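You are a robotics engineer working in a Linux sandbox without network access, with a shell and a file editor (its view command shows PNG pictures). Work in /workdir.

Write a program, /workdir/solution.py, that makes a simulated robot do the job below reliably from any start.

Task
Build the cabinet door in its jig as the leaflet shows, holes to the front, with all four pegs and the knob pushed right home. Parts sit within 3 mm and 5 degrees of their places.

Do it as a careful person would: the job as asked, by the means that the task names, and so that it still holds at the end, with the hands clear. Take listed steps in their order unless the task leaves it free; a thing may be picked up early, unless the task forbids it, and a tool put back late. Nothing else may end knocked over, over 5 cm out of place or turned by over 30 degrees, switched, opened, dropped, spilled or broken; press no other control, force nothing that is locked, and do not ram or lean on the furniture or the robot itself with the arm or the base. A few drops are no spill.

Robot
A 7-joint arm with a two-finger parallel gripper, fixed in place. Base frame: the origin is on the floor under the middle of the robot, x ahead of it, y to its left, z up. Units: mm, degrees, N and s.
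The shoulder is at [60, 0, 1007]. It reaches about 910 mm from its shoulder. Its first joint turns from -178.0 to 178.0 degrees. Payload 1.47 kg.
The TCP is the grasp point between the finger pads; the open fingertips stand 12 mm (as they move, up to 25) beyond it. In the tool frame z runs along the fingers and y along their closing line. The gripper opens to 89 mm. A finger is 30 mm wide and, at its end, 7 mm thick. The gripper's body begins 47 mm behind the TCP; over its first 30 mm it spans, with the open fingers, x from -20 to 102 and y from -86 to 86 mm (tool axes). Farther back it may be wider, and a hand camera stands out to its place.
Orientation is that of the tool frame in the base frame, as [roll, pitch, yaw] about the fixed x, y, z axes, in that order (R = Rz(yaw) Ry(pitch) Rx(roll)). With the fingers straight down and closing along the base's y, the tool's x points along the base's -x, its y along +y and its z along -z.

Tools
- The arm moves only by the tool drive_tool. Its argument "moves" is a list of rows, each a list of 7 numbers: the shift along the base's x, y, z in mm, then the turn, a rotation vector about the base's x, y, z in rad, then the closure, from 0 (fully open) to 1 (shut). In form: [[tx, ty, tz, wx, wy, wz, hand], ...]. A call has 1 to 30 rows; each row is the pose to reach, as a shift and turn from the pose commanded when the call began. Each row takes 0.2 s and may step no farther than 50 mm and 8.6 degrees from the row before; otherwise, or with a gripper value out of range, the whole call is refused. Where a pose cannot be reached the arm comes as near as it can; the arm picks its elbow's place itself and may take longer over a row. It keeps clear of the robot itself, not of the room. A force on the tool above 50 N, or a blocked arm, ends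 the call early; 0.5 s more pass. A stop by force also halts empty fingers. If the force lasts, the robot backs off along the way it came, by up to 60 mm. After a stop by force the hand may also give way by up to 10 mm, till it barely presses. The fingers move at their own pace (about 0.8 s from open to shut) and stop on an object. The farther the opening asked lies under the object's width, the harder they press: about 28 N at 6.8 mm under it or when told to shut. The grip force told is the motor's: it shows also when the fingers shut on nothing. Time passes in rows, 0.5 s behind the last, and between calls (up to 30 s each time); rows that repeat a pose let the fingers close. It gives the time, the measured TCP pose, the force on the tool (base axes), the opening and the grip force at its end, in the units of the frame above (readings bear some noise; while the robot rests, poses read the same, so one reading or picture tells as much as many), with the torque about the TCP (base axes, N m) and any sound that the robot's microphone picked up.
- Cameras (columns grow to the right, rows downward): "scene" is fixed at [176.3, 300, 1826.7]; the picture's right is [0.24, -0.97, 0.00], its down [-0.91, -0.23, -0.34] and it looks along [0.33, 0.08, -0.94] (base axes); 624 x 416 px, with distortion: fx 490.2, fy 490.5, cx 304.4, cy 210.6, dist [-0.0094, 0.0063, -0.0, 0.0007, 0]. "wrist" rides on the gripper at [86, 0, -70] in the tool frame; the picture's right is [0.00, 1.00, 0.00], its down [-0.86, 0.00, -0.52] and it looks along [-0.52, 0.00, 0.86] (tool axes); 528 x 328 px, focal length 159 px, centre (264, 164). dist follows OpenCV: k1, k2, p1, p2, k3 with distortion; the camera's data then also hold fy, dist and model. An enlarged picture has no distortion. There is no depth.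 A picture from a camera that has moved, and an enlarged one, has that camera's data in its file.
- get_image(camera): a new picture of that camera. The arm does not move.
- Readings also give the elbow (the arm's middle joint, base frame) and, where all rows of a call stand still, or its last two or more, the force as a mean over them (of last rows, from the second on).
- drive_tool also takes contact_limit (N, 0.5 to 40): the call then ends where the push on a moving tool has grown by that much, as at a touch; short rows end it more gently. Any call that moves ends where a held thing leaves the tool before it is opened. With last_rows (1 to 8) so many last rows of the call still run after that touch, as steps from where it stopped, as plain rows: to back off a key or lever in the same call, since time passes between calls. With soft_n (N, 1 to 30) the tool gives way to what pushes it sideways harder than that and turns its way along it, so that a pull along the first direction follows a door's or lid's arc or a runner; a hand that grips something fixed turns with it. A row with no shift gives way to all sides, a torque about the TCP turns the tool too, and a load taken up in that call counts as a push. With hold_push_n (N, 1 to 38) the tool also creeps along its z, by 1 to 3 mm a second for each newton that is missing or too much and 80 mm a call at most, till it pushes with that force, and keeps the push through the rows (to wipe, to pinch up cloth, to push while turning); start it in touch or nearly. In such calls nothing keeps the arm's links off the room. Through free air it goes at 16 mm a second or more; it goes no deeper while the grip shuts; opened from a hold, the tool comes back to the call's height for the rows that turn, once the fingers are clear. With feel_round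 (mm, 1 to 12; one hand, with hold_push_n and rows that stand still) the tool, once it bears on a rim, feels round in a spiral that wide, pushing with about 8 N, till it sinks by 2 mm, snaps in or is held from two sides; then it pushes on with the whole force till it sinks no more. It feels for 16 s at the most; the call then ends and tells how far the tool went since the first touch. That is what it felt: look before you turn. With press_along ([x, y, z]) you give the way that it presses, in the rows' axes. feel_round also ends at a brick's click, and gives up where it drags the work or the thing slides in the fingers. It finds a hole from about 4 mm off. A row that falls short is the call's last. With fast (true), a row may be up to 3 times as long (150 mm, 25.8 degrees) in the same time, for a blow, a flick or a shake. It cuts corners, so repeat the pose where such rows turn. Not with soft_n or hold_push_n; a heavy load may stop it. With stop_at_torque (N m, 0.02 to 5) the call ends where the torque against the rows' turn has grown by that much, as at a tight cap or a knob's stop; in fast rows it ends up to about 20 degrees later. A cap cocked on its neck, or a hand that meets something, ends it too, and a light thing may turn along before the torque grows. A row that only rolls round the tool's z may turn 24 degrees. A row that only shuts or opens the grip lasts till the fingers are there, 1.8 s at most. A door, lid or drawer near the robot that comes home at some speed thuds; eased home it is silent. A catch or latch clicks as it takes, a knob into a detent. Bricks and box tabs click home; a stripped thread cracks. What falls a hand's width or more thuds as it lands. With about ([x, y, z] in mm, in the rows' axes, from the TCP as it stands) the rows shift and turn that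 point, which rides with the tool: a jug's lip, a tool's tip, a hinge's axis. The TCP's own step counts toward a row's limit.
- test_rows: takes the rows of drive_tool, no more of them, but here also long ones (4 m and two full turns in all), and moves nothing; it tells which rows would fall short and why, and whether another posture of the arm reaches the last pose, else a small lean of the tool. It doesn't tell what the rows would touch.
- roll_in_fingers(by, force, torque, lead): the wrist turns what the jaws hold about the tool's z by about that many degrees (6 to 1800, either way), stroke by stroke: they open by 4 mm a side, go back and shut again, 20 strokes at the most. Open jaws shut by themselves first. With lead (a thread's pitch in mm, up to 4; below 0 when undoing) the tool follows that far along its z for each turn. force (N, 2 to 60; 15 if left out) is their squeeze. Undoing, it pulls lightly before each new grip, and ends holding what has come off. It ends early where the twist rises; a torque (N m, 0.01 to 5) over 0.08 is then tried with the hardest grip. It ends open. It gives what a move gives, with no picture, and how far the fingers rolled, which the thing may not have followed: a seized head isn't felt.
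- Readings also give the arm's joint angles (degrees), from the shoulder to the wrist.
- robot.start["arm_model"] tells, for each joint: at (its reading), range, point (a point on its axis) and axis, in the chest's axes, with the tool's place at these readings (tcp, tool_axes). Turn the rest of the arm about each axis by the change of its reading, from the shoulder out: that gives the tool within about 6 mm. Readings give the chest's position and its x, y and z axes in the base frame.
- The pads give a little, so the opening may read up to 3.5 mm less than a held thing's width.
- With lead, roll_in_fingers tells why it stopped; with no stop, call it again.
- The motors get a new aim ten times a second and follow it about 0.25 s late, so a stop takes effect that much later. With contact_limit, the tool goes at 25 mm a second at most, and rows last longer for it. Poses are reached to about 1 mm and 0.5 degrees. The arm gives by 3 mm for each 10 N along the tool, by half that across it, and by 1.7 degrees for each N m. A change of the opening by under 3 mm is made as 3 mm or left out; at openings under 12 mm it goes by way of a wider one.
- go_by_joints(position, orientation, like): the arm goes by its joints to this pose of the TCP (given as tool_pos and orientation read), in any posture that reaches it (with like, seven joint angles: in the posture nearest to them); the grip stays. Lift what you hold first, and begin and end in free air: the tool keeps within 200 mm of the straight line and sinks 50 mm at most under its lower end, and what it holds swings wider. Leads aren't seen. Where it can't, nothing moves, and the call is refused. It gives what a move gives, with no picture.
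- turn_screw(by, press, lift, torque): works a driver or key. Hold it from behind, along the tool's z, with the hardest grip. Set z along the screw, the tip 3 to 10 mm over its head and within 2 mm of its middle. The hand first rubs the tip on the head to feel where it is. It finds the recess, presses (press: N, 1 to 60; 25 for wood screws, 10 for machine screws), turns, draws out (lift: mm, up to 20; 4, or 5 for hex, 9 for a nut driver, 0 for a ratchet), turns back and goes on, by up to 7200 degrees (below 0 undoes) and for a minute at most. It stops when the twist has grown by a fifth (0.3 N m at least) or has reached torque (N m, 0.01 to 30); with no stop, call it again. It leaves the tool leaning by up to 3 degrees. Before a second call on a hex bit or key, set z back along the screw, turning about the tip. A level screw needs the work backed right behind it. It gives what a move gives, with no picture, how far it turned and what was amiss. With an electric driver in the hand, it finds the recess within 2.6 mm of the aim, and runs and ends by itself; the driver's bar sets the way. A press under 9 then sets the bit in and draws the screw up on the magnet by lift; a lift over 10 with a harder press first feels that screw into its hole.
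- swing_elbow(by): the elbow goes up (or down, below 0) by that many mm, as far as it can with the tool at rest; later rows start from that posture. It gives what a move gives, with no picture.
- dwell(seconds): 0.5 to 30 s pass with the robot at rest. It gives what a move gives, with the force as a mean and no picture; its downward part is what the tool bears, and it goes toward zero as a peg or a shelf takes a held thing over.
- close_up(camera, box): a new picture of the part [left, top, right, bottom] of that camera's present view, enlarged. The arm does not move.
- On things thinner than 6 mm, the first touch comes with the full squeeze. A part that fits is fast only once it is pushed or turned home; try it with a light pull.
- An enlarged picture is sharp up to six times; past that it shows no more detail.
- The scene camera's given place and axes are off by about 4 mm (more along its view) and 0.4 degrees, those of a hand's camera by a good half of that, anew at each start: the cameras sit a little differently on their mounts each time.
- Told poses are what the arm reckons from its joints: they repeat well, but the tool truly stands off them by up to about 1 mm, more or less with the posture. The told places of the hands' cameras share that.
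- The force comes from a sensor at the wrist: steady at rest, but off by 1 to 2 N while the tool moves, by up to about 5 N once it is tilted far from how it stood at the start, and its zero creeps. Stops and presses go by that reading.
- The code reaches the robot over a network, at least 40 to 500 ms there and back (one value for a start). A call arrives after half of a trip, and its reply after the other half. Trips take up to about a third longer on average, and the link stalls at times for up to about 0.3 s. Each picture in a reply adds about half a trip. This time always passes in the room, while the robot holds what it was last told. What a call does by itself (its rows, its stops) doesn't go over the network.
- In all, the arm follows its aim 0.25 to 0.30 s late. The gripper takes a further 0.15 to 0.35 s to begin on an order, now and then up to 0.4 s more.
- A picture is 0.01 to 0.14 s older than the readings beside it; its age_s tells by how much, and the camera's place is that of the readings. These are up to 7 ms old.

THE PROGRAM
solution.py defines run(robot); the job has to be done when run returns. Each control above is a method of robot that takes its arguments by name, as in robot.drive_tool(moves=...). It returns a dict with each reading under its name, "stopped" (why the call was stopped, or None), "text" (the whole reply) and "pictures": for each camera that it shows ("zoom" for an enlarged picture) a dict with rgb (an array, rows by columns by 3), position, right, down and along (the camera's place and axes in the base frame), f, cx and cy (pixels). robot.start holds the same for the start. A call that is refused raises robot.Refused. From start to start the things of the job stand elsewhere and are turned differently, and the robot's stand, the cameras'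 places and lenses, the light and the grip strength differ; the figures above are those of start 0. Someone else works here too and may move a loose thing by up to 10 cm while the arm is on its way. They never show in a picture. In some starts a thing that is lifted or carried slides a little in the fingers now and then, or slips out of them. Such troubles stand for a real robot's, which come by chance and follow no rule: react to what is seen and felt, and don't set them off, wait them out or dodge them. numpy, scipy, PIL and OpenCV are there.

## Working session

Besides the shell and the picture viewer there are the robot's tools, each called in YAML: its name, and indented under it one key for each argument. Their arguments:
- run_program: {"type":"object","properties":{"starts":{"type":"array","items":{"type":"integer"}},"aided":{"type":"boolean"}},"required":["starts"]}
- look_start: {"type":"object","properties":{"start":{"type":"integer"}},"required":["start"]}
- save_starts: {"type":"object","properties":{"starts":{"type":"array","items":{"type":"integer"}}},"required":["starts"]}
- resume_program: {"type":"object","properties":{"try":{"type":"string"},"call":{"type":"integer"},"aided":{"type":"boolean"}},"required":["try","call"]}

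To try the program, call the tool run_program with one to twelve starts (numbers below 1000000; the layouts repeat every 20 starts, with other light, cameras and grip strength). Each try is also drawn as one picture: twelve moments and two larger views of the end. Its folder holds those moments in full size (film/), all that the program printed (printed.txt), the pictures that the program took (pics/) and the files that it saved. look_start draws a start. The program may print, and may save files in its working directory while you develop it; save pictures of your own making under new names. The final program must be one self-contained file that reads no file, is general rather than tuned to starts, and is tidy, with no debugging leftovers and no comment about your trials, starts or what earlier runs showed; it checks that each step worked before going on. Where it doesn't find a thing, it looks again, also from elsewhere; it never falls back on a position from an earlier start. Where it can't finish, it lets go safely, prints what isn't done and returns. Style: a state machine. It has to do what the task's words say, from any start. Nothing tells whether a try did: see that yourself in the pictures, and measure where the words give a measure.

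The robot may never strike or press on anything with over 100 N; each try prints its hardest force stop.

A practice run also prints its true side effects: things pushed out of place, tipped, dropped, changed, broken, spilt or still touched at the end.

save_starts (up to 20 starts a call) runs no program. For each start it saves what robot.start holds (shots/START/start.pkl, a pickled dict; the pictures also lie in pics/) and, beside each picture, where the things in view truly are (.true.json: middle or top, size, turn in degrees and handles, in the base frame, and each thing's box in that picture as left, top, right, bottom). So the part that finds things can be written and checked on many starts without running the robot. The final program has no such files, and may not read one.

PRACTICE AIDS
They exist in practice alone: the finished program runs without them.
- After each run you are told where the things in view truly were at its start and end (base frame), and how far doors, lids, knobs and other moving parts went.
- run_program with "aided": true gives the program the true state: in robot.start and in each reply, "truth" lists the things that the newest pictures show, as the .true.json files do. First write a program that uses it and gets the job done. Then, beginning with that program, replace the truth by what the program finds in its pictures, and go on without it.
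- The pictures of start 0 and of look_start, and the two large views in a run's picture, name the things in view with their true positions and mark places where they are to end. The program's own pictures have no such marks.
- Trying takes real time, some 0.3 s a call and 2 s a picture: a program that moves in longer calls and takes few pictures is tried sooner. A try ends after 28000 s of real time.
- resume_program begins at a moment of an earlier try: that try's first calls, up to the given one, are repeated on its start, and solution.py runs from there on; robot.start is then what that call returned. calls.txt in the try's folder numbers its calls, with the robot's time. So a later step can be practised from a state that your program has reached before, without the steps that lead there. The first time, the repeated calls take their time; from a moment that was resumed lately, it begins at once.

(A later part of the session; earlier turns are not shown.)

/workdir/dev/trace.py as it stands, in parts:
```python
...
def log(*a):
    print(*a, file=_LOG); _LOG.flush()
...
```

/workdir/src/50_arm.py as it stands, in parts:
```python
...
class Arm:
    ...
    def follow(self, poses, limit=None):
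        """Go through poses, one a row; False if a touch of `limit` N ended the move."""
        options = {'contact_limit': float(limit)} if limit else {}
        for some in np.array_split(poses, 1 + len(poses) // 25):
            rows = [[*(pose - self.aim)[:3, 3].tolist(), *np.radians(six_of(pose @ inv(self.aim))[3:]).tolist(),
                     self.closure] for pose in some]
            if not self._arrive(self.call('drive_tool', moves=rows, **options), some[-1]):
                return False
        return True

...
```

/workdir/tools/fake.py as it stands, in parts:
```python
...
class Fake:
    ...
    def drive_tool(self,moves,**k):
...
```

```bash
cd /workdir && grep -nE "TROUBLE|stock|found|kept" runs/019_start20/log.txt | cut -c1-190 | head -30; grep -n "== grasp" runs/019_start20/log.txt | cut -c1-120 | head -14; grep -E "^  M|^==" runs/019_start22/log.txt | tail -22 | cut -c1-200
```

```text
50:  M001 stock 12 mounts [array([-0.4, -0.3, -2.2, -0. , -0.1, -0.2]), array([-3.3, -2.9, -0.8, -0.1,  0. ,  0.3])] 
51:  found END_RAIL 0.43 [-246.   20.   89.   -0.   -0. -180.] err [ 0.7 -0.3 -1.1]
52:  found END_RAIL 0.33 [-245. -140.   90.   -0.    0.    0.] err [ 0.4 -0.9 -0.7]
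53:  found MIDDLE_RAIL 0.42 [-246.  -60.   89.   -0.    0.    0.] err [-0.2 -0.7 -1. ]
54:  found PANEL 0.50 [260. -45.  70.  -0.   0.  -0.] ERR [ 1.6 -2.   0.2]
55:  found PANEL 0.47 [260.  25.  70.  -0.   0.  -0.] err [ 1.1 -1.9  0.2]
56:  found KNOB 0.44 [ 374. -140.   33.  -90.   -1.    1.] ERR [ 1.4 -2.7 -0. ]
57:  found HINGE_STILE 0.76 [  -8. -105.   23.    0.    0.    2.] err [ 0.5 -0.9 -0.3]
58:  found KNOB_STILE 0.73 [ -32. -166.   23.   -0.   -0.   -3.] err [ 0.7 -1.4 -0.2]
59:  found PEG 0.65 [ 237. -144.   27.   -0.   -0. -178.] err [ 0.6 -1.8 -0.7]
60:  found PEG 0.62 [ 200. -140.   27.   -0.   -0. -180.] err [ 0.7 -2.1 -0.8]
61:  found PEG 0.60 [ 281. -140.   27.    1.   -1. -180.] err [ 0.9 -1.6 -0.7]
62:  found PEG 0.57 [ 318. -143.   27.    2.   -0. -177.] ERR [ 1.3 -2.4 -0.6]
221:!! TROUBLE the left panel has slid too far in the fingers
272:!! TROUBLE the left panel has slid too far in the fingers
363:!! TROUBLE the right panel has slid too far in the fingers
401:  M038 stock 7 mounts [array([-0.4, -0.3, -2.2, -0. , -0.1, -0.2]), array([ 5.8,  6.1,  0.4,  0.2, -0.3,  0.4])] 
402:  kept KNOB 0.44 [ 374. -140.   33.  -90.   -1.    1.] ERR [ 1.4 -2.7 -0. ]
403:  kept PEG 0.57 [ 318. -143.   27.    2.   -0. -177.] ERR [ 1.3 -2.4 -0.6]
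404:  found PANEL 0.52 [261. -49.  69.   3.   0.  -0.] ERR [ 1.7 -2.3 -0.1]
560:!! TROUBLE the lower left peg is not in its place
570:  M055 stock 4 mounts [array([-0.4, -0.3, -2.2, -0. , -0.1, -0.2]), array([ 6.6,  0.6, -0.3,  0. , -0.4,  0.3])] MISSING ['PEG']
571:  kept KNOB 0.44 [ 374. -140.   33.  -90.   -1.    1.] ERR [ 1.4 -2.7 -0. ]
572:  kept PEG 0.57 [ 318. -143.   27.    2.   -0. -177.] ERR [ 1.3 -2.4 -0.6]
706:!! TROUBLE the lower left peg is not in its place
717:  M071 stock 5 mounts [array([-0.4, -0.3, -2.2, -0. , -0.1, -0.2]), array([ 6.2,  1.6, -0.7,  0.1, -0.4,  0.3])] 
718:  kept KNOB 0.44 [ 374. -140.   33.  -90.   -1.    1.] ERR [ 1.4 -2.7 -0. ]
719:  found PEG 0.46 [-156.  -55.    4. -146.  105.   -3.] err [ 1.2 -0.8 -1.5]
720:  found PEG 0.37 [-128.  -13.   62.   90.   -5.   -5.] ERR [ 0.3 -3.  -8.4]
722:!! TROUBLE there is no way to grip the lower left peg
66:== grasp hinge stile cpu 43 grip w19 c0 gap 35 [-0.  0. -1.] HOME
100:== grasp left rail cpu 44 grip w19 c0 gap 35 [ 0.   -0.01 -1.  ] HOME
132:== grasp middle rail cpu 46 grip w19 c0 gap 35 [ 0.   -0.01 -1.  ] HOME
167:== grasp right rail cpu 47 grip w45 c15 gap 61 [-0.01  0.3  -0.95] HOME
206:== grasp left panel cpu 54 grip w6 c4 gap 22 [-0.07  0.02 -1.  ] HOME
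254:== grasp left panel cpu 61 grip w6 c3 gap 22 [ 0.27 -0.02 -0.96] HOME
309:== grasp left panel cpu 68 grip w6 c9 gap 22 [ 0.27 -0.01 -0.96] HOME
347:== grasp right panel cpu 75 grip w6 c1 gap 22 [ 0.01 -0.01 -1.  ] HOME
408:== grasp right panel cpu 93 grip w6 c4 gap 22 [ 0.26  0.06 -0.96] HOME
460:== grasp knob stile cpu 95 grip w19 c0 gap 35 [ 0. -0. -1.] HOME
494:== grasp lower left peg cpu 97 grip w8 c3 gap 24 [-0.03  0.42 -0.91] HOME
576:== grasp lower left peg cpu 118 grip w8 c4 gap 24 [-0.03  0.42 -0.91] HOME
735:== grasp lower left peg cpu 249 grip w8 c9 gap 24 [-0.01  0.42 -0.91] HOME
862:== grasp lower left peg cpu 272 grip w8 c10 gap 24 [-0.    0.42 -0.91] HOME
== approach knob cpu 105 
  M061 confirm True 19/ 16 59/ 59 58/ 59 0/ 0/ KNOB at [  -6.9 -109.9   11.2] d [-6.9 -0.4  0.4] [ 0.1  0.2 -0.1] err [ 0.1 -0.2 -0.2]
== grasp knob cpu 107 grip w28 c10 gap 44 [-0.  0. -1.] HOME
== carry knob cpu 107 
  M062 sight 0.59 KNOB at [ 70.  -86.3 221.9] d [-0.3  0.7 -0.4] [0.5 0.  0. ] err [-0.8  1.  -0.6] host [-0.9  0.1  0.6  0.4 -0.   0. ] proud 66.9
== fit knob cpu 107 
  M063 sight 0.58 KNOB at [ 69.  -38.5 222.1] d [ 0.1 -1.  -0.2] [ 0.3  0.  -0.1] err [-0.6 -0.7 -0.4] host [-0.9 -0.5  0.3  0.3 -0.   0. ] proud 18.9
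== release knob cpu 107 
== check knob cpu 107 
  M064 sight 0.50 KNOB at [ 69.  -19.3 221.6] d [ 0.   0.2 -0.7] [0.2 0.  0. ] err [-1.4 -0.6  0.1] host [-0.7 -0.   0.4  0.4 -0.   0. ] proud -0.2
== recover knob cpu 108 
== look_around knob cpu 108 
  M065 stock 0 mounts [array([ 0.6, -0.4, -2.2,  0.3, -0. , -0.2]), array([ 5.7, -5.2, -2.9, -0. , -0.1, -0. ])] MISSING ['KNOB']
== look_around knob cpu 122 
  M066 stock 0 mounts [array([ 0.6, -0.4, -2.2,  0.3, -0. , -0.2]), array([ 5.6, -5.5, -2.8, -0.1, -0.1, -0. ])] MISSING ['KNOB']
== look_around knob cpu 137 
  M067 stock 0 mounts [array([ 0.6, -0.4, -2.2,  0.3, -0. , -0.2]), array([ 5.6, -5.7, -2.8, -0.1, -0.1, -0. ])] MISSING ['KNOB']
== look_around knob cpu 150 
  M068 stock 0 mounts [array([ 0.6, -0.4, -2.2,  0.3, -0. , -0.2]), array([ 5.6, -5.5, -2.8, -0.1, -0.1, -0. ])] MISSING ['KNOB']
== look_around knob cpu 165 
  M069 stock 0 mounts [array([ 0.6, -0.4, -2.2,  0.3, -0. , -0.2]), array([ 5.6, -5.6, -2.8, -0.1, -0.1, -0. ])] MISSING ['KNOB']
== give_up knob cpu 180 
```

```bash
cd /workdir && sed -n '206,222p;254,275p' runs/019_start20/log.txt | sed "s/'contact_limit': /L/; s/drive //; s/  */ /g; s/\[ /[/g; s/ \]/]/g" | cut -c1-170; sed -n '494,560p' runs/019_start20/log.txt | sed "s/'contact_limit': /L/; s/drive //; s/  */ /g; s/\[ /[/g; s/ \]/]/g" | cut -c1-170
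```

```text
== grasp left panel cpu 54 grip w6 c4 gap 22 [-0.07 0.02 -1.] HOME
 #131 t239 n1 [0. 0. 0.] r0 -> [268.2 -44.6 159.9] F [0 0 1] gap 22.3 
 #132 t240 n2 [0.4 0.5 14.] r11 -> [268.8 -44. 173.9] F [0 0 0] gap 22.3 
 #133 t243 n3 [-4.2 1.1 -59.8] r0 {L8.0} -> [264.4 -42.7 114.1] F [0 0 1] gap 22.3 
 #134 t245 n1 [0. 0. 0.] r0 -> [264.4 -43.8 114.4] F [0 -2 1] gap 6.1 
 TRUE door panel [259.5 -42.2 70.3] y0 t90
 #135 t247 n2 [-0. 0. 35.] r0 {L38.0} -> [264.4 -43.1 149.] F [0 0 0] gap 6.1 
 TRUE door panel [259.5 -40.8 104.3] y0 t91
== carry left panel cpu 54 
 #136 t248 n3 [-11.4 -27.8 50.] r0 -> [253.2 -70.9 198.6] F [0 0 0] gap 6.1 
 TRUE door panel [248.3 -69.1 154.3] y0 t91
 #137 t251 n9 [-324.7 20.9 125.8] r11 -> [-72. -50. 325.2] F [0 0 0] gap 6.1 
 TRUE door panel [-86.2 -49.7 282.3] y0 t90
 M019 sight 0.47 PANEL at [-77. -50.5 285.7] d [-13.1 -0.5 -7.4] [-0.7 4.1 -0.] ERR [9.3 -0.8 3.3] host [-0.7 -0.2 0.1 -0.4 -0. 0.1] proud 145.8
== fit left panel cpu 56 
!! TROUBLE the left panel has slid too far in the fingers
== recover left panel cpu 56 
== grasp left panel cpu 61 grip w6 c3 gap 22 [0.27 -0.02 -0.96] HOME
 #164 t286 n1 [0. 0. 0.] r0 -> [249.9 -45.3 168.7] F [0 0 0] gap 22.0 
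 #165 t287 n1 [-0.3 1.9 0.8] r1 -> [249.8 -43.4 170.1] F [0 0 -1] gap 22.0 
 #166 t290 n3 [16. -1. -57.8] r0 {L8.0} -> [265.7 -45. 111.3] F [0 0 0] gap 22.0 
 #167 t291 n1 [0. 0. 0.] r0 -> [265.4 -44.2 111.4] F [0 1 0] gap 6.1 
 #168 t294 n2 [0. 0. 35.] r0 {L38.0} -> [265.5 -44.1 146.5] F [0 0 -1] gap 6.1 
 TRUE door panel [259.5 -43.6 104.3] y-180 t91
== carry left panel cpu 61 
 #169 t297 n4 [-19.5 -47.1 85.] r0 -> [245.8 -91.2 231.6] F [0 0 -1] gap 6.1 
 TRUE door panel [239.2 -91.1 189.3] y-180 t91
 #170 t300 n13 [-159.1 39.6 53.9] r91 -> [87.1 -52.2 285.] F [0 0 -1] gap 6.1 
 TRUE door panel [86.3 -67.5 245.3] y-90 t91
 #171 t303 n13 [-154.6 -13.3 73.9] r91 -> [-67.8 -65.2 359.8] F [0 0 0] gap 6.1 
 TRUE door panel [-62.2 -65.2 317.3] y0 t90
 #172 t305 n2 [-1.6 15. -25.1] r0 -> [-69.3 -50. 334.7] F [0 0 0] gap 6.1 
 TRUE door panel [-63.6 -49.7 292.3] y0 t90
 M024 sight 0.66 PANEL at [-63.2 -49.8 293.3] d [0.6 0.2 0.4] [-0.1 -0.7 -0.2] err [0.4 -0.1 1.] host [-0.7 0.2 0.4 -0.3 -0. 0.1] proud 153.1
== fit left panel cpu 63 
!! TROUBLE the left panel has slid too far in the fingers
== recover left panel cpu 63 
== carry left panel cpu 63 
 #176 t308 n2 [1.7 -14.9 25.] r0 -> [-67.2 -64.9 359.6] F [0 0 0] gap 6.1 
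== grasp lower left peg cpu 97 grip w8 c3 gap 24 [-0.03 0.42 -0.91] HOME
 #338 t573 n1 [0. 0. 0.] r0 -> [239.4 -194.2 96.7] F [0 0 -1] gap 24.4 
 #339 t574 n1 [-0.7 -0.4 -0.2] r1 -> [239.1 -194. 96.6] F [0 -1 -1] gap 24.4 
 #340 t577 n3 [-1.7 25.2 -54.4] r0 {L8.0} -> [237.6 -169.3 42.1] F [0 0 -1] gap 24.4 
 #341 t579 n6 [0. 0. -6.] r0 {L4.0} -> [236.8 -169.6 39.8] F [-1 -1 -1] gap 24.4 stopped in row 6: touch 
 #342 t580 n1 [0. 0. 0.6] r0 -> [237. -169.6 39.8] F [-1 -1 -1] gap 24.4 
 #343 t582 n1 [0. 0. 0.] r0 -> [236.8 -168.2 40.1] F [0 0 -1] gap 8.1 
 TRUE square peg [235.8 -141.3 27.3] y2 t90
 #344 t584 n2 [-0. 0. 35.] r0 {L38.0} -> [236.6 -169.1 75.] F [0 -1 -1] gap 8.1 
 TRUE square peg [235.8 -142.7 62.3] y2 t90
== carry lower left peg cpu 97 
 #345 t586 n4 [-0. 0. 85.] r0 -> [236.9 -169.8 159.7] F [0 0 -2] gap 8.1 
 TRUE square peg [235.1 -143.4 147.3] y2 t90
 #346 t591 n18 [-114.6 47.7 1.5] r124 -> [121.7 -121.2 161.6] F [0 0 -1] gap 8.1 
 TRUE square peg [107. -120.5 137.3] y128 t55
 #347 t595 n17 [-120.8 20.6 2.9] r117 -> [1.4 -101. 164.9] F [0 0 -1] gap 8.1 
 TRUE square peg [15.7 -98.9 141.3] y-119 t56
 #348 t599 n17 [-128.6 -7.6 4.] r117 -> [-127.1 -108.6 168.8] F [0 0 -2] gap 8.1 
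 TRUE square peg [-127.9 -81.7 156.3] y-1 t90
 #349 t601 n6 [-0.2 0. -85.2] r0 -> [-127.1 -108.4 83.7] F [0 0 -1] gap 8.1 
 TRUE square peg [-127.9 -81.7 71.3] y0 t90
 TRUE square peg [-128.6 -82.4 71.3] y0 t90
 M049 sight 0.65 PEG at [-127.7 -82.8 69.8] d [-0.4 0.5 -0.5] [0.1 -0. -0.1] err [0.9 -0.4 -1.6] host [0.6 -0.1 0.1 -0.2 -0. -0.] proud 71.4
== fit lower left peg cpu 98 
 #352 t605 n2 [0.9 49.6 0.7] r0 {L6.0} -> [-126.4 -59.1 84.5] F [0 0 -2] gap 8.1 
 TRUE square peg [-127.3 -32.9 72.3] y0 t90
 TRUE square peg [-127.3 -32.9 71.3] y0 t90
 TRUE square peg [-126.6 -32.2 71.3] y0 t90
 M050 sight 0.60 PEG at [-125.9 -34.6 70.8] d [1.1 -1. 0.3] [-0.9 0. -0.2] err [1.4 -1.7 -0.5] host [0.1 0.1 -0. 0. 0. -0.1] proud 23.2
 #355 t606 n1 [-1.5 0.9 -1.] r1 {L6.0} -> [-127.7 -57.4 83.] F [0 0 -1] gap 8.1 
 TRUE square peg [-129.4 -30.8 71.3] y0 t91
 TRUE square peg [-128.7 -31.5 71.3] y0 t91
 TRUE square peg [-128.7 -31.5 70.3] y0 t91
 M051 sight 0.48 PEG at [-127.7 -34.2 70.2] d [-0.6 -1.5 0.6] [0.7 -0. -0.] ERR [1.1 -2.7 -0.1] host [0.2 -0. 0.2 -0. 0. -0.] proud 22.8
 #358 t608 n1 [0.7 1.5 -0.] r1 {L6.0} -> [-127.2 -56.4 83.2] F [0 0 -2] gap 8.1 
 TRUE square peg [-128.7 -30.1 70.3] y0 t90
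 M052 sight 0.65 PEG at [-127.6 -30.2 69.4] d [-0.2 3.2 -0.9] [0.4 -0.1 0.] err [1.2 -0.1 -1.] host [0.1 -0. 0.3 -0. 0. -0.] proud 18.8
 #361 t610 n1 [0.1 -3. 1.2] r0 {L6.0} -> [-126.7 -60.1 84.2] F [0 0 -1] gap 8.1 
 TRUE square peg [-128. -33.6 71.3] y0 t90
 #362 t612 n1 [0. 25. -0.] r0 {L6.0} -> [-127.5 -46.3 83.4] F [0 1 -2] gap 8.1 stopped in row 1: touch 
 TRUE door panel [61.4 1. 140.3] y-180 t90
 TRUE door panel [-64.5 0.5 140.3] y0 t90
 TRUE hinge stile [-0.9 0.8 63.3] y0 t90
 TRUE knob stile [-0.9 0.8 218.3] y0 t90
 TRUE square peg [-128.8 -20.2 71.3] y0 t90
 #363 t613 n12 [0. 23.8 -0.] r0 {L15.0} -> [-127.5 -43.3 83.6] F [0 1 -2] gap 8.1 stopped in row 6: touch 
 TRUE end rail [-128.8 -0.4 141.3] y0 t90
 TRUE knob stile [-1.6 1.5 218.3] y0 t90
 TRUE square peg [-128.8 -17.4 71.3] y0 t91
== release lower left peg cpu 99 
 #364 t615 n1 [0. 0. 0.] r0 -> [-127.5 -44.2 84.3] F [0 0 -2] gap 24.1 
 #365 t617 n5 [0.2 -25. 54.5] r0 -> [-126.8 -70. 139.] F [0 0 -2] gap 24.1 
== check lower left peg cpu 99 
 M053 sight 0.83 PEG at [-127.9 -19.7 70.2] d [-0.5 -8.3 -0.1] [0. -0. 0.1] ERR [0.9 -2.3 -1.2] host [-0.2 -0.1 -0.4 0.2 0. 0.] proud 7.8
== press lower left peg cpu 99 
 #368 t619 n1 [0. 0. 0.] r0 -> [-127.1 -69.8 138.8] F [0 0 -1] gap 0.0 
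 #369 t620 n2 [-0.6 -30.2 -4.] r6 -> [-127.6 -99.6 134.6] F [-1 0 -2] gap 0.0 
 #370 t623 n3 [-0.1 30. -51.8] r0 {L6.0} -> [-127.3 -69.7 83.3] F [0 0 -2] gap 0.0 
 #371 t627 n24 [-0. 47.8 0.1] r0 {L22.0} -> [-129.2 -57.8 80.3] F [0 -2 -1] gap 0.0 stopped in row 13: touch 
 TRUE end rail [-129.6 1.7 141.3] y0 t90
 TRUE hinge stile [-1.6 1.5 63.3] y0 t90
 TRUE square peg [-129.5 -15.2 70.3] y-3 t97
 #372 t628 n3 [0. -12. -0.] r0 -> [-129.2 -68.7 80.7] F [0 0 -2] gap 0.0 
 #373 t630 n4 [0. -30.1 51.9] r0 -> [-128.6 -99.2 131.4] F [0 0 -2] gap 0.0 
 #374 t631 n1 [0. 0. 0.] r0 -> [-128.8 -99. 131.5] F [0 0 -1] gap 29.9 
 M054 sight 0.36 PEG at [-127.9 -21.2 69.7] d [-0.1 -1.5 -0.5] [0.1 -0. 0.1] ERR [1.6 -6. -0.7] host [-0. -0.2 0.3 0.1 0. -0.1] proud 9.5
!! TROUBLE the lower left peg is not in its place
```

```bash
cd /workdir && cat > tools/pegs.py <<'E'
import re,sys
for run in sys.argv[1:]:
    out=[];on=False;cur=None
    for l in open(f'/workdir/runs/{run}/log.txt'):
        if l.startswith('=='):
            w=l.split(); on=w[1] in('fit','release','check','press') and ('peg' in l or 'knob cpu' in l)
            if on and w[1]=='fit': out.append('\n  '+''.join(x[0] for x in w[2:-2]))
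            if on and w[1]=='press': out.append('PRESS')
        elif on:
            m=re.match(r"\s+#\d+ t\d+ drive n(\d+) \[(.*?)\].*limit': (\d+).*-> \[(.*?)\]",l)
            if m and float(m[2].split()[1])>9 and ('touch' in l or int(m[1])==1 or int(m[1])>5): p=[float(x) for x in m[4].split()]; out.append('L%s%s z%.1f'%(m[3],'t' if 'touch' in l else '',p[2])); cur=True
            elif l.startswith('   #'): cur=False
            m=re.match(r"\s+TRUE (square peg|wooden knob) \[(.*?)\] (.*)",l)
            if m and cur: out.append('(%s %s)'%(m[2].split()[1],m[3])); cur=False
            m=re.match(r"\s+M\d+ sight (\S+).*proud (\S+)",l)
            if m and float(m[2])<14: out.append('[s%s p%s]'%(m[1],m[2]))
    print(run,*out)
E
python3 tools/pegs.py 019_start18 019_start19 019_start20 019_start22 017_start0 017_start12 016_start0 016_start1| cut -c1-330
```

```text
019_start18 
  llp L15t z83.8 (-11.1 y0 t90) [s0.69 p0.4] 
  lrp L6t z84.2 (-11.8 y0 t91) L15t z84.1 (-12.5 y1 t91) [s0.85 p0.1] 
  ulp L15t z224.7 (0.2 y-1 t88) [s0.83 p-0.9] 
  urp L6 z225.4 (-3.3 y0 t88) L15t z225.6 (-3.3 y1 t88) [s0.82 p-0.9] 
  k L6 z235.7 (-11.8 y0 t90) L15t z237.3 (-1.9 y0 t88) [s0.61 p0.3]
019_start19 
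  llp L6 z87.2 (-11.5 y-0 t89) L15t z86.8 (-10.1 y-0 t91) [s0.83 p-0.2] 
  lrp L6t z88.5 (-18.4 y-0 t89) L15t z88.2 (-11.5 y1 t92) [s0.72 p-2.1] 
  ulp L6t z229.9 (-14.3 y-0 t89) L15t z230.1 (0.5 y-0 t89) [s0.75 p0.8] PRESS L22t z223.1 (1.2 y-1 t89) [s0.75 p-0.7] 
  urp L6 z230.4 (-2.3 y-0 t89) L15t z230.5 (-2.3 y1 t88) [s0.77 p0.2] 
  k L6 z236.8 (-6.6 y-0 t91) L15t z238.4 (-0.9 y-0 t89) [s0.54 p-0.1]
019_start20 
  llp L6t z83.4 (-20.2 y0 t90) L15t z83.6 (-17.4 y0 t91) [s0.83 p7.8] PRESS L22t z80.3 (-15.2 y-3 t97) [s0.36 p9.5] 
  llp L6t z82.0 (-49.2 y0 t88) L6t z83.1 (-49.2 y0 t89) L6t z82.9 (-49.2 y0 t90) L6t z83.7 (-48.5 y0 t90) L6t z83.4 (-48.5 y0 t90) L6t z83.3 (-47.1 y0 t95) L6t z85.1 (-44.9 y0 t94) L6t z85.8 (-44.2 y0 t95) L6t z83.9 (-44.2 y0 t94) L6t z84.5 (-44.2 y0 t97) L6t z84.6 (-44.2 y0 t96) L6t z86.1 (-43.5 y0 t97) L6t z84.6 (-44.9 y0 t96)
  llp L6t z85.7 (-44.9 y-1 t93) L6t z86.3 (-44.2 y-1 t91) L6t z86.8 (-44.2 y0 t91) L6t z88.0 (-44.2 y0 t91) L6t z88.0 L6t z87.7 (-44.2 y0 t94) L6t z87.9 L6t z87.3 L6t z88.5 (-44.2 y0 t94) L6t z88.6 (-44.2 y0 t94) L6t z88.5 (-44.9 y0 t94) L6t z89.7 (-43.5 y0 t95) L6t z89.2 (-9.6 y-4 t95) L19 z91.7 (-25.1 y0 t100) L19t z91.2 (-25.
  llp L6t z86.3 (-44.2 y-1 t92) L6t z86.8 (-44.2 y-1 t91) L6t z87.4 (-43.5 y0 t93) L6t z87.7 (-43.5 y0 t94) L6t z88.1 (-43.5 y0 t94) L6t z88.5 (-42.8 y0 t97) L6t z89.2 (-42.1 y0 t97) 
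  llp [s0.73 p7.1] [s0.78 p8.8] [s0.79 p6.1] 
  llp L6t z87.5 (-42.8 y-1 t91) L6t z88.3 (-42.8 y-1 t88) L6t z90.3 (-42.8 y-1 t89) L6t z90.7 (-42.1 y-1 t89) L6t z89.7 (-42.8 y-1 t90) L6t z90.1 (-42.1 y-1 t90) L6t z90.4 (-42.8 y-1 t90) L6t z89.7 (-42.1 y0 t90) L6t z89.7 (-42.1 y-1 t90) L6t z90.1 (-42.8 y-1 t91) L6t z88.7 (-42.8 y0 t90) L6t z89.5 (-42.8 y0 t90) L6t z89.3 (-42.
  llp L6t z89.5 (-42.8 y179 t87) L6t z90.4 (-42.8 y179 t87) L6t z93.0 (-40. y179 t84) L6 z92.2 (-40.7 y179 t84) L6t z92.6 (-25.8 y-180 t80) L17t z92.4 (-25.1 y-180 t79) [s0.38 p1.0]
019_start22 
  llp L6t z84.8 (-24.3 y-0 t90) L6 z85.0 (-34.2 y1 t89) L6t z82.3 (-25.7 y-0 t91) L6t z87.1 (-18.7 y1 t88) L19t z85.8 (-9.5 y1 t90) [s0.72 p-0.3] 
  lrp L6t z86.6 (-10.2 y1 t90) L15t z86.0 (-11.6 y1 t90) [s0.85 p0.2] 
  ulp L15t z229.4 (1.1 y-0 t88) [s0.75 p-0.7] 
  urp L6 z229.8 (-1. y1 t88) L15t z229.9 (-1.7 y2 t87) [s0.78 p-0.3] 
  k [s0.65 p5.3] 
  k L6 z237.8 (-15.9 y-0 t90) L15t z239.0 (-1. y1 t87) [s0.50 p-0.2]
017_start0 
  llp L6t z82.0 (-27.3 y0 t109) L15t z75.3 (-25.2 y0 t128) [s0.36 p-0.5] 
  lrp L6t z81.3 (-26.1 y0 t91) L15t z77.7 (-25.4 y0 t100) L6t z78.7 (-26.1 y0 t91) L17t z75.4 (-26.1 y0 t98) 
  lrp [s0.65 p9.0] 
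  lrp L6t z88.8 (-20.5 y0 t90) L15t z88.1 (-9.9 y0 t91) [s0.92 p0.2] 
  ulp L15t z229.6 (1. y-1 t88) [s0.90 p-0.5] 
  urp L6t z229.2 (-6.8 y0 t89) L15t z229.4 (-2.5 y1 t87) [s0.84 p0.7] PRESS L22t z224.8 (2.2 y1 t88) [s0.70 p-0.7] 
  k L6 z231.9 (-1.8 y0 t88) L15t z232.4 (-1.1 y0 t87) [s0.72 p0.2]
017_start12 
  llp L6t z85.8 (-19.3 y-1 t91) L15t z85.2 (-8.7 y-1 t91) [s0.79 p-0.9] 
  lrp L6t z86.5 (-22.6 y0 t90) L15t z86.2 (-10.2 y0 t91) [s0.91 p0.4] 
  ulp L15t z227.1 (1.9 y0 t89) [s0.80 p0.6] 
  urp L6t z227.3 (-7.3 y1 t91) L15t z227.8 (-1. y1 t89) [s0.73 p0.8] PRESS L22t z223.1 (-1. y1 t88) [s0.75 p0.1] 
  k L6 z236.6 (-2.4 y0 t90) L15t z238.0 (0.4 y0 t89) [s0.69 p0.6]
016_start0
016_start1 
  llp L6t z86.3 (-10.9 y0 t90) L15t z86.7 (-9.5 y0 t91) 
  lrp L6t z89.2 (-20.7 y0 t89) L15t z89.0 (-10.9 y0 t91) 
  ulp L15t z228.5 (1.9 y0 t88) 
  urp L6 z230.6 (-2.4 y1 t88) L15t z229.7 (-1.7 y1 t87) 
  k 
  k L6 z238.9 (-1.7 y0 t87) L15t z240.5 (-1. y1 t86) PRESS L22t z237.4 (0.4 y1 t87)
```

```bash
cd /workdir && python3 -c "
import cv2,numpy as np
ims=[cv2.imread('runs/019_start20/m%03d.jpg'%k) for k in (51,54)]+[cv2.imread('runs/019_start22/m064.jpg')]
cv2.imwrite('v/a.png',np.vstack(ims))"
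```

```text
(no output)
```

View /workdir/v/a.png

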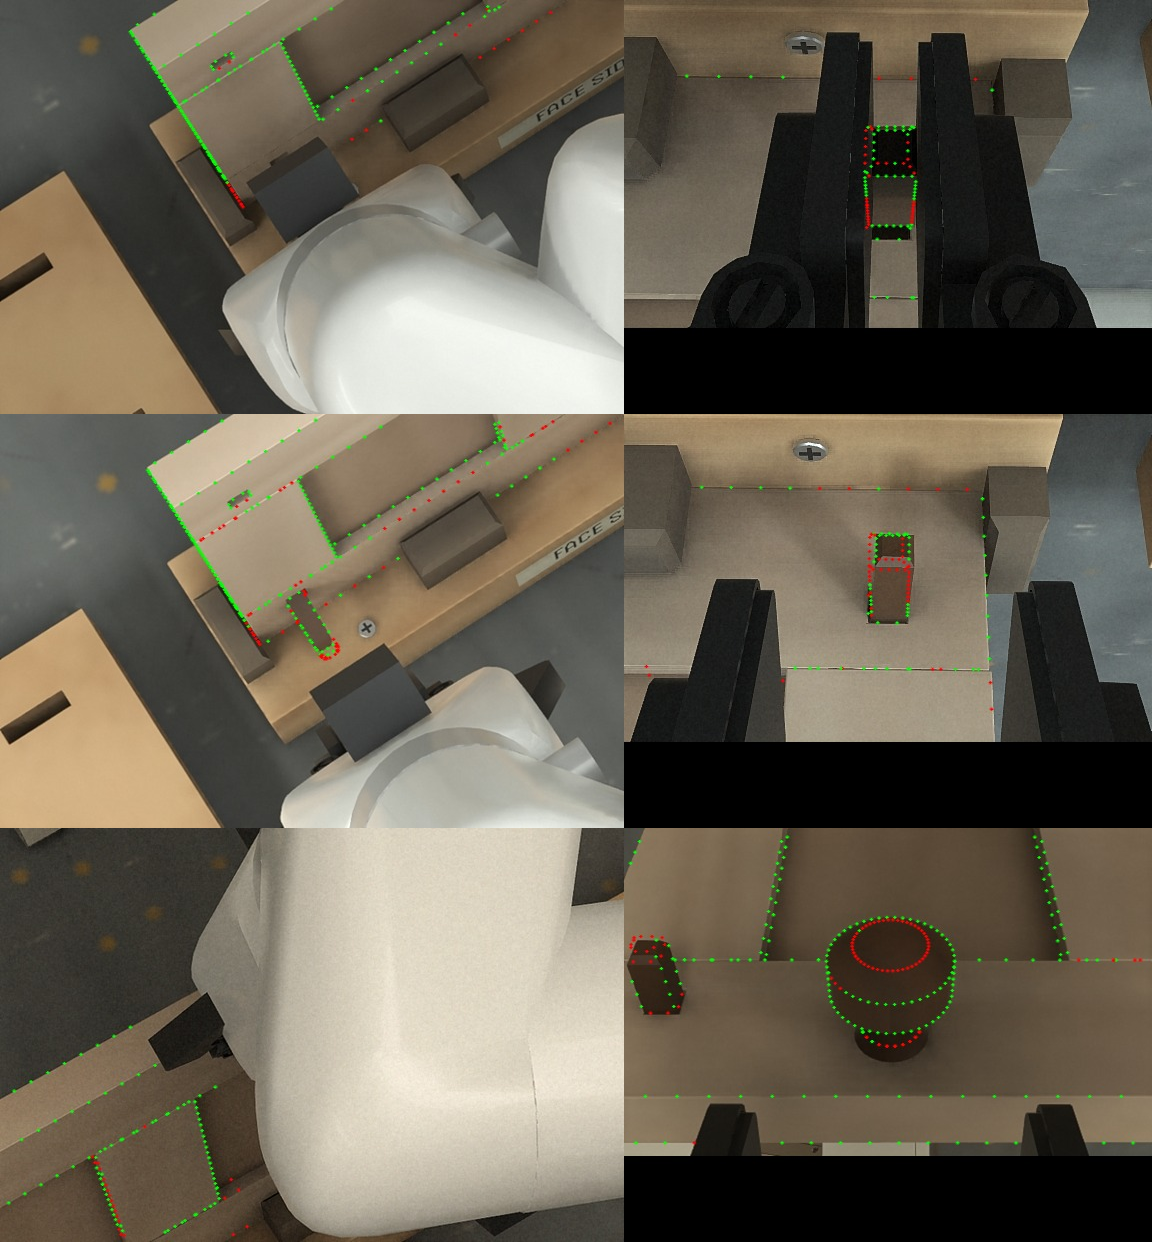

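```bash
cd /workdir && sed -n '359,363p' runs/019_start20/calls.txt; cat > dev/xlib.py <<'E'
import numpy as np
from scipy.spatial.transform import Rotation
np.set_printoptions(precision=1, suppress=True, linewidth=200)
R = Rotation.from_euler('z', -45, degrees=True).as_matrix()
O = np.array([484.4, 484.4, 740])
LOG = open('log.txt', 'w')
known = ('time', 'tool_pos', 'orientation', 'ft_force', 'moment', 'finger_gap', 'gripper_force', 'joint angles', 'elbow', 'chest', 'mean', 'joints allow')
def show(tag, r, name='square peg'):
    p = (np.array(r['tool_pos']) - O) @ R
    T = [t for t in r.get('truth', []) if t['name'] == name]
    t = min(T, key=lambda t: np.linalg.norm(np.array(t['centre']) - r['tool_pos'])) if T else None
    z = Rotation.from_euler('xyz', r['orientation'], degrees=True).as_matrix()[:, 2] @ R
    print(tag, 't%.1f' % r['time'], p, 'tilt %.1f' % np.degrees(np.arctan2(z[1], -z[2])), 'F', np.array(r['ft_force']) @ R, 'M', np.array(r['moment']) @ R * 1000, t and ((np.array(t['centre']) - O) @ R, t['yaw'], t['tilt']), ' / '.join(l for l in r['text'].splitlines() if not l.startswith(known))[:300], file=LOG, flush=True)
def go(robot, d, n=1, hand=1.0, still=0, name='square peg', **k):
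    d = R @ np.array(d, float)
    if 'press_along' in k: k['press_along'] = (R @ np.array(k['press_along'], float)).tolist()
    rows = [[*(d * min(1, (i + 1) / n)).tolist(), 0, 0, 0, hand] for i in range(n + still)]
    try: r = robot.drive_tool(moves=rows, **k)
    except robot.Refused as e: print('REFUSED', e, file=LOG, flush=True); return
    show('%s %s' % (d @ R, ''.join(x[0] for x in k)), r, name); return r
E
cat dev/xlib.py > solution.py; cat >> solution.py <<'E'
def run(robot):
    show('start', robot.start)
    go(robot, [0, 6, 0], 3, still=2)
    for k in range(12): go(robot, [0, 1.5, 0], 1, still=2)
    for k in range(4): go(robot, [0, 0, 1], 1, still=2)
E
```

```text
359 608.2 s close_up
360 608.5 s close_up
361 609.7 s drive_tool
362 611.5 s drive_tool
363 613.4 s drive_tool
```

resume_program:
  try: "019_start20"
  call: 361
  aided: true

```text
start 20: the program ran to its end; ended at 633 s after 17 calls; force stops 0; side effects: shk peg is still touched; picture: runs/020_start20/film.png
truly, at the start (base frame, mm): hinge stile middle [404.0, 416.0, 762.0], turned -43.0 degrees; knob stile middle [344.0, 390.0, 762.0], turned -48.0 degrees; end rail middle [212.0, 559.0, 829.0], turned -45.0 degrees; middle rail middle [269.0, 615.0, 829.0], turned -45.0 degrees; end rail middle [325.0, 672.0, 829.0], turned 135.0 degrees; door panel middle [636.0, 269.0, 808.0], turned -45.0 degrees; door panel middle [686.0, 318.0, 808.0], turned -45.0 degrees; square peg middle [527.0, 244.0, 766.0], turned -45.0 degrees; square peg middle [550.0, 215.0, 766.0], turned -43.0 degrees; square peg middle [583.0, 187.0, 766.0], turned -45.0 degrees; square peg middle [607.0, 159.0, 766.0], turned -42.0 degrees; wooden knob middle [649.0, 122.0,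 772.0], turned -45.0 degrees
truly, at the end (base frame, mm): hinge stile middle [484.0, 485.0, 803.0], turned -45.0 degrees; knob stile middle [484.0, 485.0, 957.0], turned -46.0 degrees; end rail middle [394.0, 576.0, 880.0], turned -45.0 degrees; middle rail middle [484.0, 485.0, 880.0], turned -45.0 degrees; end rail middle [574.0, 394.0, 880.0], turned 134.0 degrees; door panel middle [440.0, 530.0, 879.0], turned -45.0 degrees; door panel middle [528.0, 440.0, 879.0], turned 135.0 degrees; square peg middle [527.0, 244.0, 766.0], turned -45.0 degrees; square peg middle [382.0, 564.0, 810.0], turned -45.0 degrees; square peg middle [583.0, 187.0, 766.0], turned -45.0 degrees; square peg middle [607.0, 159.0, 766.0], turned -42.0 degrees; wooden knob middle [649.0, 122.0, 772.0], turned -45.0 degrees
```

```bash
cd /workdir && cat $(ls -d runs/* | tail -1)/log.txt | sed 's/array//; s/  */ /g'
```

```text
start t609.7 [-126. -60.8 83.1] tilt 24.5 F [ 0. -0.3 -1.2] M [113.1 0. -10. ] (([-127.3, -34.5, 70. ]), -45.0, 90) 
[0. 6. 0.] t611.5 [-126.4 -54.4 82.5] tilt 24.5 F [-0.3 -0.6 -1.2] M [155.6 -42.4 -30. ] (([-128. , -28.1, 70. ]), -45.0, 90) 
[0. 1.5 0. ] t612.9 [-126.3 -52.9 82.8] tilt 24.5 F [-0.1 -0.5 -1.3] M [155.6 -14.1 -10. ] (([-127.3, -26. , 70. ]), -45.0, 90) 
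[0. 1.5 0. ] t614.2 [-126.7 -51.3 82.8] tilt 24.5 F [-0.2 -0.4 -1.5] M [141.4 -56.6 -30. ] (([-128. , -25.3, 70. ]), -45.0, 90) 
[0. 1.5 0. ] t615.6 [-126.7 -50.9 83. ] tilt 24.4 F [ 0.5 -3.3 -0.3] M [162.6 -49.5 -60. ] (([-127.3, -24.6, 70. ]), -45.0, 90) 
[0. 1.5 0. ] t617.0 [-126.7 -50.5 82.6] tilt 24.4 F [ 0.1 -3.8 -0.2] M [120.2 -35.4 -40. ] (([-128. , -23.9, 70. ]), -45.0, 90) 
[0. 1.5 0. ] t618.3 [-126.9 -48.9 82.7] tilt 24.4 F [ 0.5 -5. 0.4] M [162.6 -49.5 -50. ] (([-128. , -22.5, 70. ]), -45.0, 90) 
[0. 1.5 0. ] t619.7 [-126.9 -48.5 82.8] tilt 24.2 F [ 1.1 -7.1 0.5] M [106.1 -35.4 -70. ] (([-128. , -22.5, 70. ]), -45.0, 89) 
[0. 1.5 0. ] t621.1 [-126.9 -48.1 82.4] tilt 24.2 F [ 1.3 -9.5 2.2] M [134.4 -7.1 -50. ] (([-128. , -21.1, 70. ]), -45.0, 90) 
[0. 1.5 0. ] t622.4 [-127. -46.1 82.7] tilt 24.2 F [ 1.5 -9.7 1.6] M [127.3 -28.3 -70. ] (([-128. , -19.7, 70. ]), -45.0, 90) 
[0. 1.5 0. ] t623.8 [-127. -45.7 82.8] tilt 24.0 F [ 1.8 -12.5 1.9] M [ 106.1 -49.5 -100. ] (([-128. , -19.7, 70. ]), -45.0, 90) 
[0. 1.5 0. ] t625.1 [-127.1 -45.2 82.5] tilt 24.0 F [ 1.8 -14.1 2.5] M [ 77.8 -49.5 -90. ] (([-128. , -19.7, 70. ]), -45.0, 90) 
[0. 1.5 0. ] t626.5 [-126.9 -42.9 82.4] tilt 24.0 F [ 2. -13.2 2.4] M [ 70.7 -70.7 -120. ] (([-128. , -16.8, 70. ]), -45.0, 90) 
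[0. 1.5 0. ] t627.8 [-126.9 -42.6 82.4] tilt 23.9 F [ 1.8 -14.4 2.8] M [ 56.6 -70.7 -100. ] (([-128. , -16.8, 70. ]), -45.0, 90) 
[0. 0. 1.] t629.2 [-126.9 -42.4 82.4] tilt 23.8 F [ 1.5 -13.8 1.4] M [ 28.3 -70.7 -100. ] (([-128. , -16.8, 70. ]), -45.0, 90) 
[0. 0. 1.] t630.5 [-126.9 -42.1 82.5] tilt 23.7 F [ 1.1 -13. 0.1] M [ 0. -70.7 -80. ] (([-128. , -16.8, 70. ]), -45.0, 90) 
[0. 0. 1.] t631.9 [-126.9 -42.1 82.6] tilt 23.6 F [ 0.9 -12.4 -1.4] M [-14.1 -56.6 -70. ] (([-128. , -16.8, 70. ]), -45.0, 90) 
[0. 0. 1.] t633.2 [-127.2 -42.1 82.6] tilt 23.5 F [ 0.6 -11.5 -2.5] M [-77.8 -35.4 -50. ] (([-128.7, -16.1, 70. ]), -45.0, 90) 
```

```bash
cd /workdir && cat dev/xlib.py > solution.py; cat >> solution.py <<'E'
def run(robot):
    go(robot, [0, 9, 0], 3, still=2)
    for k in range(16): go(robot, [0, 3, 0.55], 2, still=2)
E
```

```text
(no output)
```

resume_program:
  try: "019_start20"
  call: 361
  aided: true

```text
start 20: the program ran to its end; ended at 636 s after 17 calls; force stops 1, the hardest at 51 N; side effects: shk stile low is still touched; shk peg is still touched; picture: runs/021_start20/film.png
truly, at the start (base frame, mm): hinge stile middle [404.0, 416.0, 762.0], turned -43.0 degrees; knob stile middle [344.0, 390.0, 762.0], turned -48.0 degrees; end rail middle [212.0, 559.0, 829.0], turned -45.0 degrees; middle rail middle [269.0, 615.0, 829.0], turned -45.0 degrees; end rail middle [325.0, 672.0, 829.0], turned 135.0 degrees; door panel middle [636.0, 269.0, 808.0], turned -45.0 degrees; door panel middle [686.0, 318.0, 808.0], turned -45.0 degrees; square peg middle [527.0, 244.0, 766.0], turned -45.0 degrees; square peg middle [550.0, 215.0, 766.0], turned -43.0 degrees; square peg middle [583.0, 187.0, 766.0], turned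 -45.0 degrees; square peg middle [607.0, 159.0, 766.0], turned -42.0 degrees; wooden knob middle [649.0, 122.0, 772.0], turned -45.0 degrees
truly, at the end (base frame, mm): hinge stile middle [484.0, 485.0, 802.0], turned -45.0 degrees; knob stile middle [484.0, 485.0, 957.0], turned -45.0 degrees; end rail middle [394.0, 576.0, 880.0], turned -45.0 degrees; middle rail middle [484.0, 485.0, 880.0], turned -45.0 degrees; end rail middle [574.0, 395.0, 880.0], turned 135.0 degrees; door panel middle [440.0, 530.0, 879.0], turned -45.0 degrees; door panel middle [528.0, 440.0, 879.0], turned 135.0 degrees; square peg middle [527.0, 244.0, 766.0], turned -45.0 degrees; square peg middle [387.0, 568.0, 810.0], turned -45.0 degrees; square peg middle [583.0, 187.0, 766.0], turned -45.0 degrees; square peg middle [607.0, 159.0, 766.0], turned -42.0 degrees; wooden knob middle [649.0, 122.0, 772.0], turned -45.0 degrees
```

```bash
cd /workdir && cat $(ls -d runs/* | tail -1)/log.txt | sed 's/array//; s/  */ /g'
```

```text
[-0. 9. 0.] t611.5 [-127.1 -51.1 83. ] tilt 24.5 F [-0.6 -0.1 -0.8] M [162.6 -35.4 -10. ] (([-128. , -25.3, 70. ]), -45.0, 90) 
[0. 3. 0.6] t613.0 [-127.1 -50.6 82.8] tilt 24.3 F [ 0.5 -4.3 0.2] M [ 99. 14.1 -10. ] (([-128. , -23.9, 70. ]), -45.0, 89) 
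[0. 3. 0.6] t614.6 [-126.9 -48.4 82.8] tilt 24.1 F [ 0.7 -4.2 -0.8] M [ 35.4 7.1 -30. ] (([-128. , -22.5, 70. ]), -45.0, 89) 
[0. 3. 0.6] t616.2 [-126.9 -47.2 82.9] tilt 24.0 F [ 1.1 -8.8 0.2] M [ 49.5 -7.1 -50. ] (([-128. , -21.1, 70. ]), -45.0, 89) 
[0. 3. 0.6] t617.7 [-127. -45.4 83. ] tilt 23.8 F [ 1.6 -10.9 -0.1] M [ 21.2 -49.5 -90. ] (([-128. , -19.7, 70. ]), -45.0, 89) 
[0. 3. 0.6] t619.3 [-126.9 -42.8 83. ] tilt 23.7 F [ 1.2 -11.4 -0.4] M [ 14.1 -42.4 -70. ] (([-128. , -16.8, 70. ]), -45.0, 89) 
[0. 3. 0.6] t620.8 [-126.7 -40.2 83.1] tilt 23.6 F [ 0.7 -11.3 -1.2] M [-77.8 -77.8 -80. ] (([-128., -14., 70.]), -45.0, 89) 
[0. 3. 0.6] t622.4 [-126.9 -37.3 83.3] tilt 23.6 F [ 1.5 -12.1 -0.6] M [-21.2 -49.5 -70. ] (([-128. , -11.2, 70. ]), -45.0, 89) 
[0. 3. 0.6] t623.9 [-127. -35.6 83.2] tilt 23.4 F [ 1.5 -14.5 -0.5] M [-77.8 -49.5 -80. ] (([-128. , -9.8, 70. ]), -45.0, 89) 
[0. 3. 0.6] t625.4 [-127.2 -35.3 83.1] tilt 23.2 F [ 2.9 -21.4 1. ] M [ -70.7 -70.7 -140. ] (([-128. , -9.8, 70. ]), -45.0, 89) 
[0. 3. 0.6] t627.0 [-127.3 -33.6 82.8] tilt 22.9 F [ 3.3 -23.2 0.5] M [-134.4 -21.2 -140. ] (([-128. , -9.8, 70. ]), -45.0, 90) 
[0. 3. 0.6] t628.5 [-127.2 -32.7 82.9] tilt 22.6 F [ 4. -27.8 1.9] M [-247.5 -35.4 -190. ] (([-128. , -9.8, 70. ]), -45.0, 90) 
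[0. 3. 0.6] t630.1 [-127.2 -32.5 83. ] tilt 22.3 F [ 4.1 -34.1 2.8] M [-282.8 -70.7 -200. ] (([-128. , -9.8, 70. ]), -45.0, 90) 
[0. 3. 0.6] t631.6 [-127.3 -32.3 83.1] tilt 22.0 F [ 5.9 -41.4 5.5] M [-367.7 -99. -240. ] (([-128. , -9.8, 70. ]), -45.0, 90) 
[0. 3. 0.6] t633.2 [-127.6 -32.3 83.2] tilt 21.8 F [ 6.2 -43.9 7. ] M [-353.6 -84.9 -270. ] (([-128. , -9.8, 70. ]), -45.0, 90) 
[0. 3. 0.6] t634.5 [-127.7 -32.5 83.3] tilt 21.3 F [ 0.9 -4.7 1.6] M [ 14.1 14.1 -90. ] (([-128. , -9.8, 70. ]), -45.0, 90) stops so far: 1, the hardest at 51 N / stopped in row 4: the force on the tool passed its limit at 51 N (the readings are from after the stop); the commanded pose is now the measured one
[0. 3. 0.6] t636.1 [-127.8 -32.6 83.4] tilt 21.1 F [ 2.3 -12.9 4. ] M [ 42.4 -14.1 -140. ] (([-128. , -9.8, 70. ]), -45.0, 90) stops so far: 1, the hardest at 51 N
```

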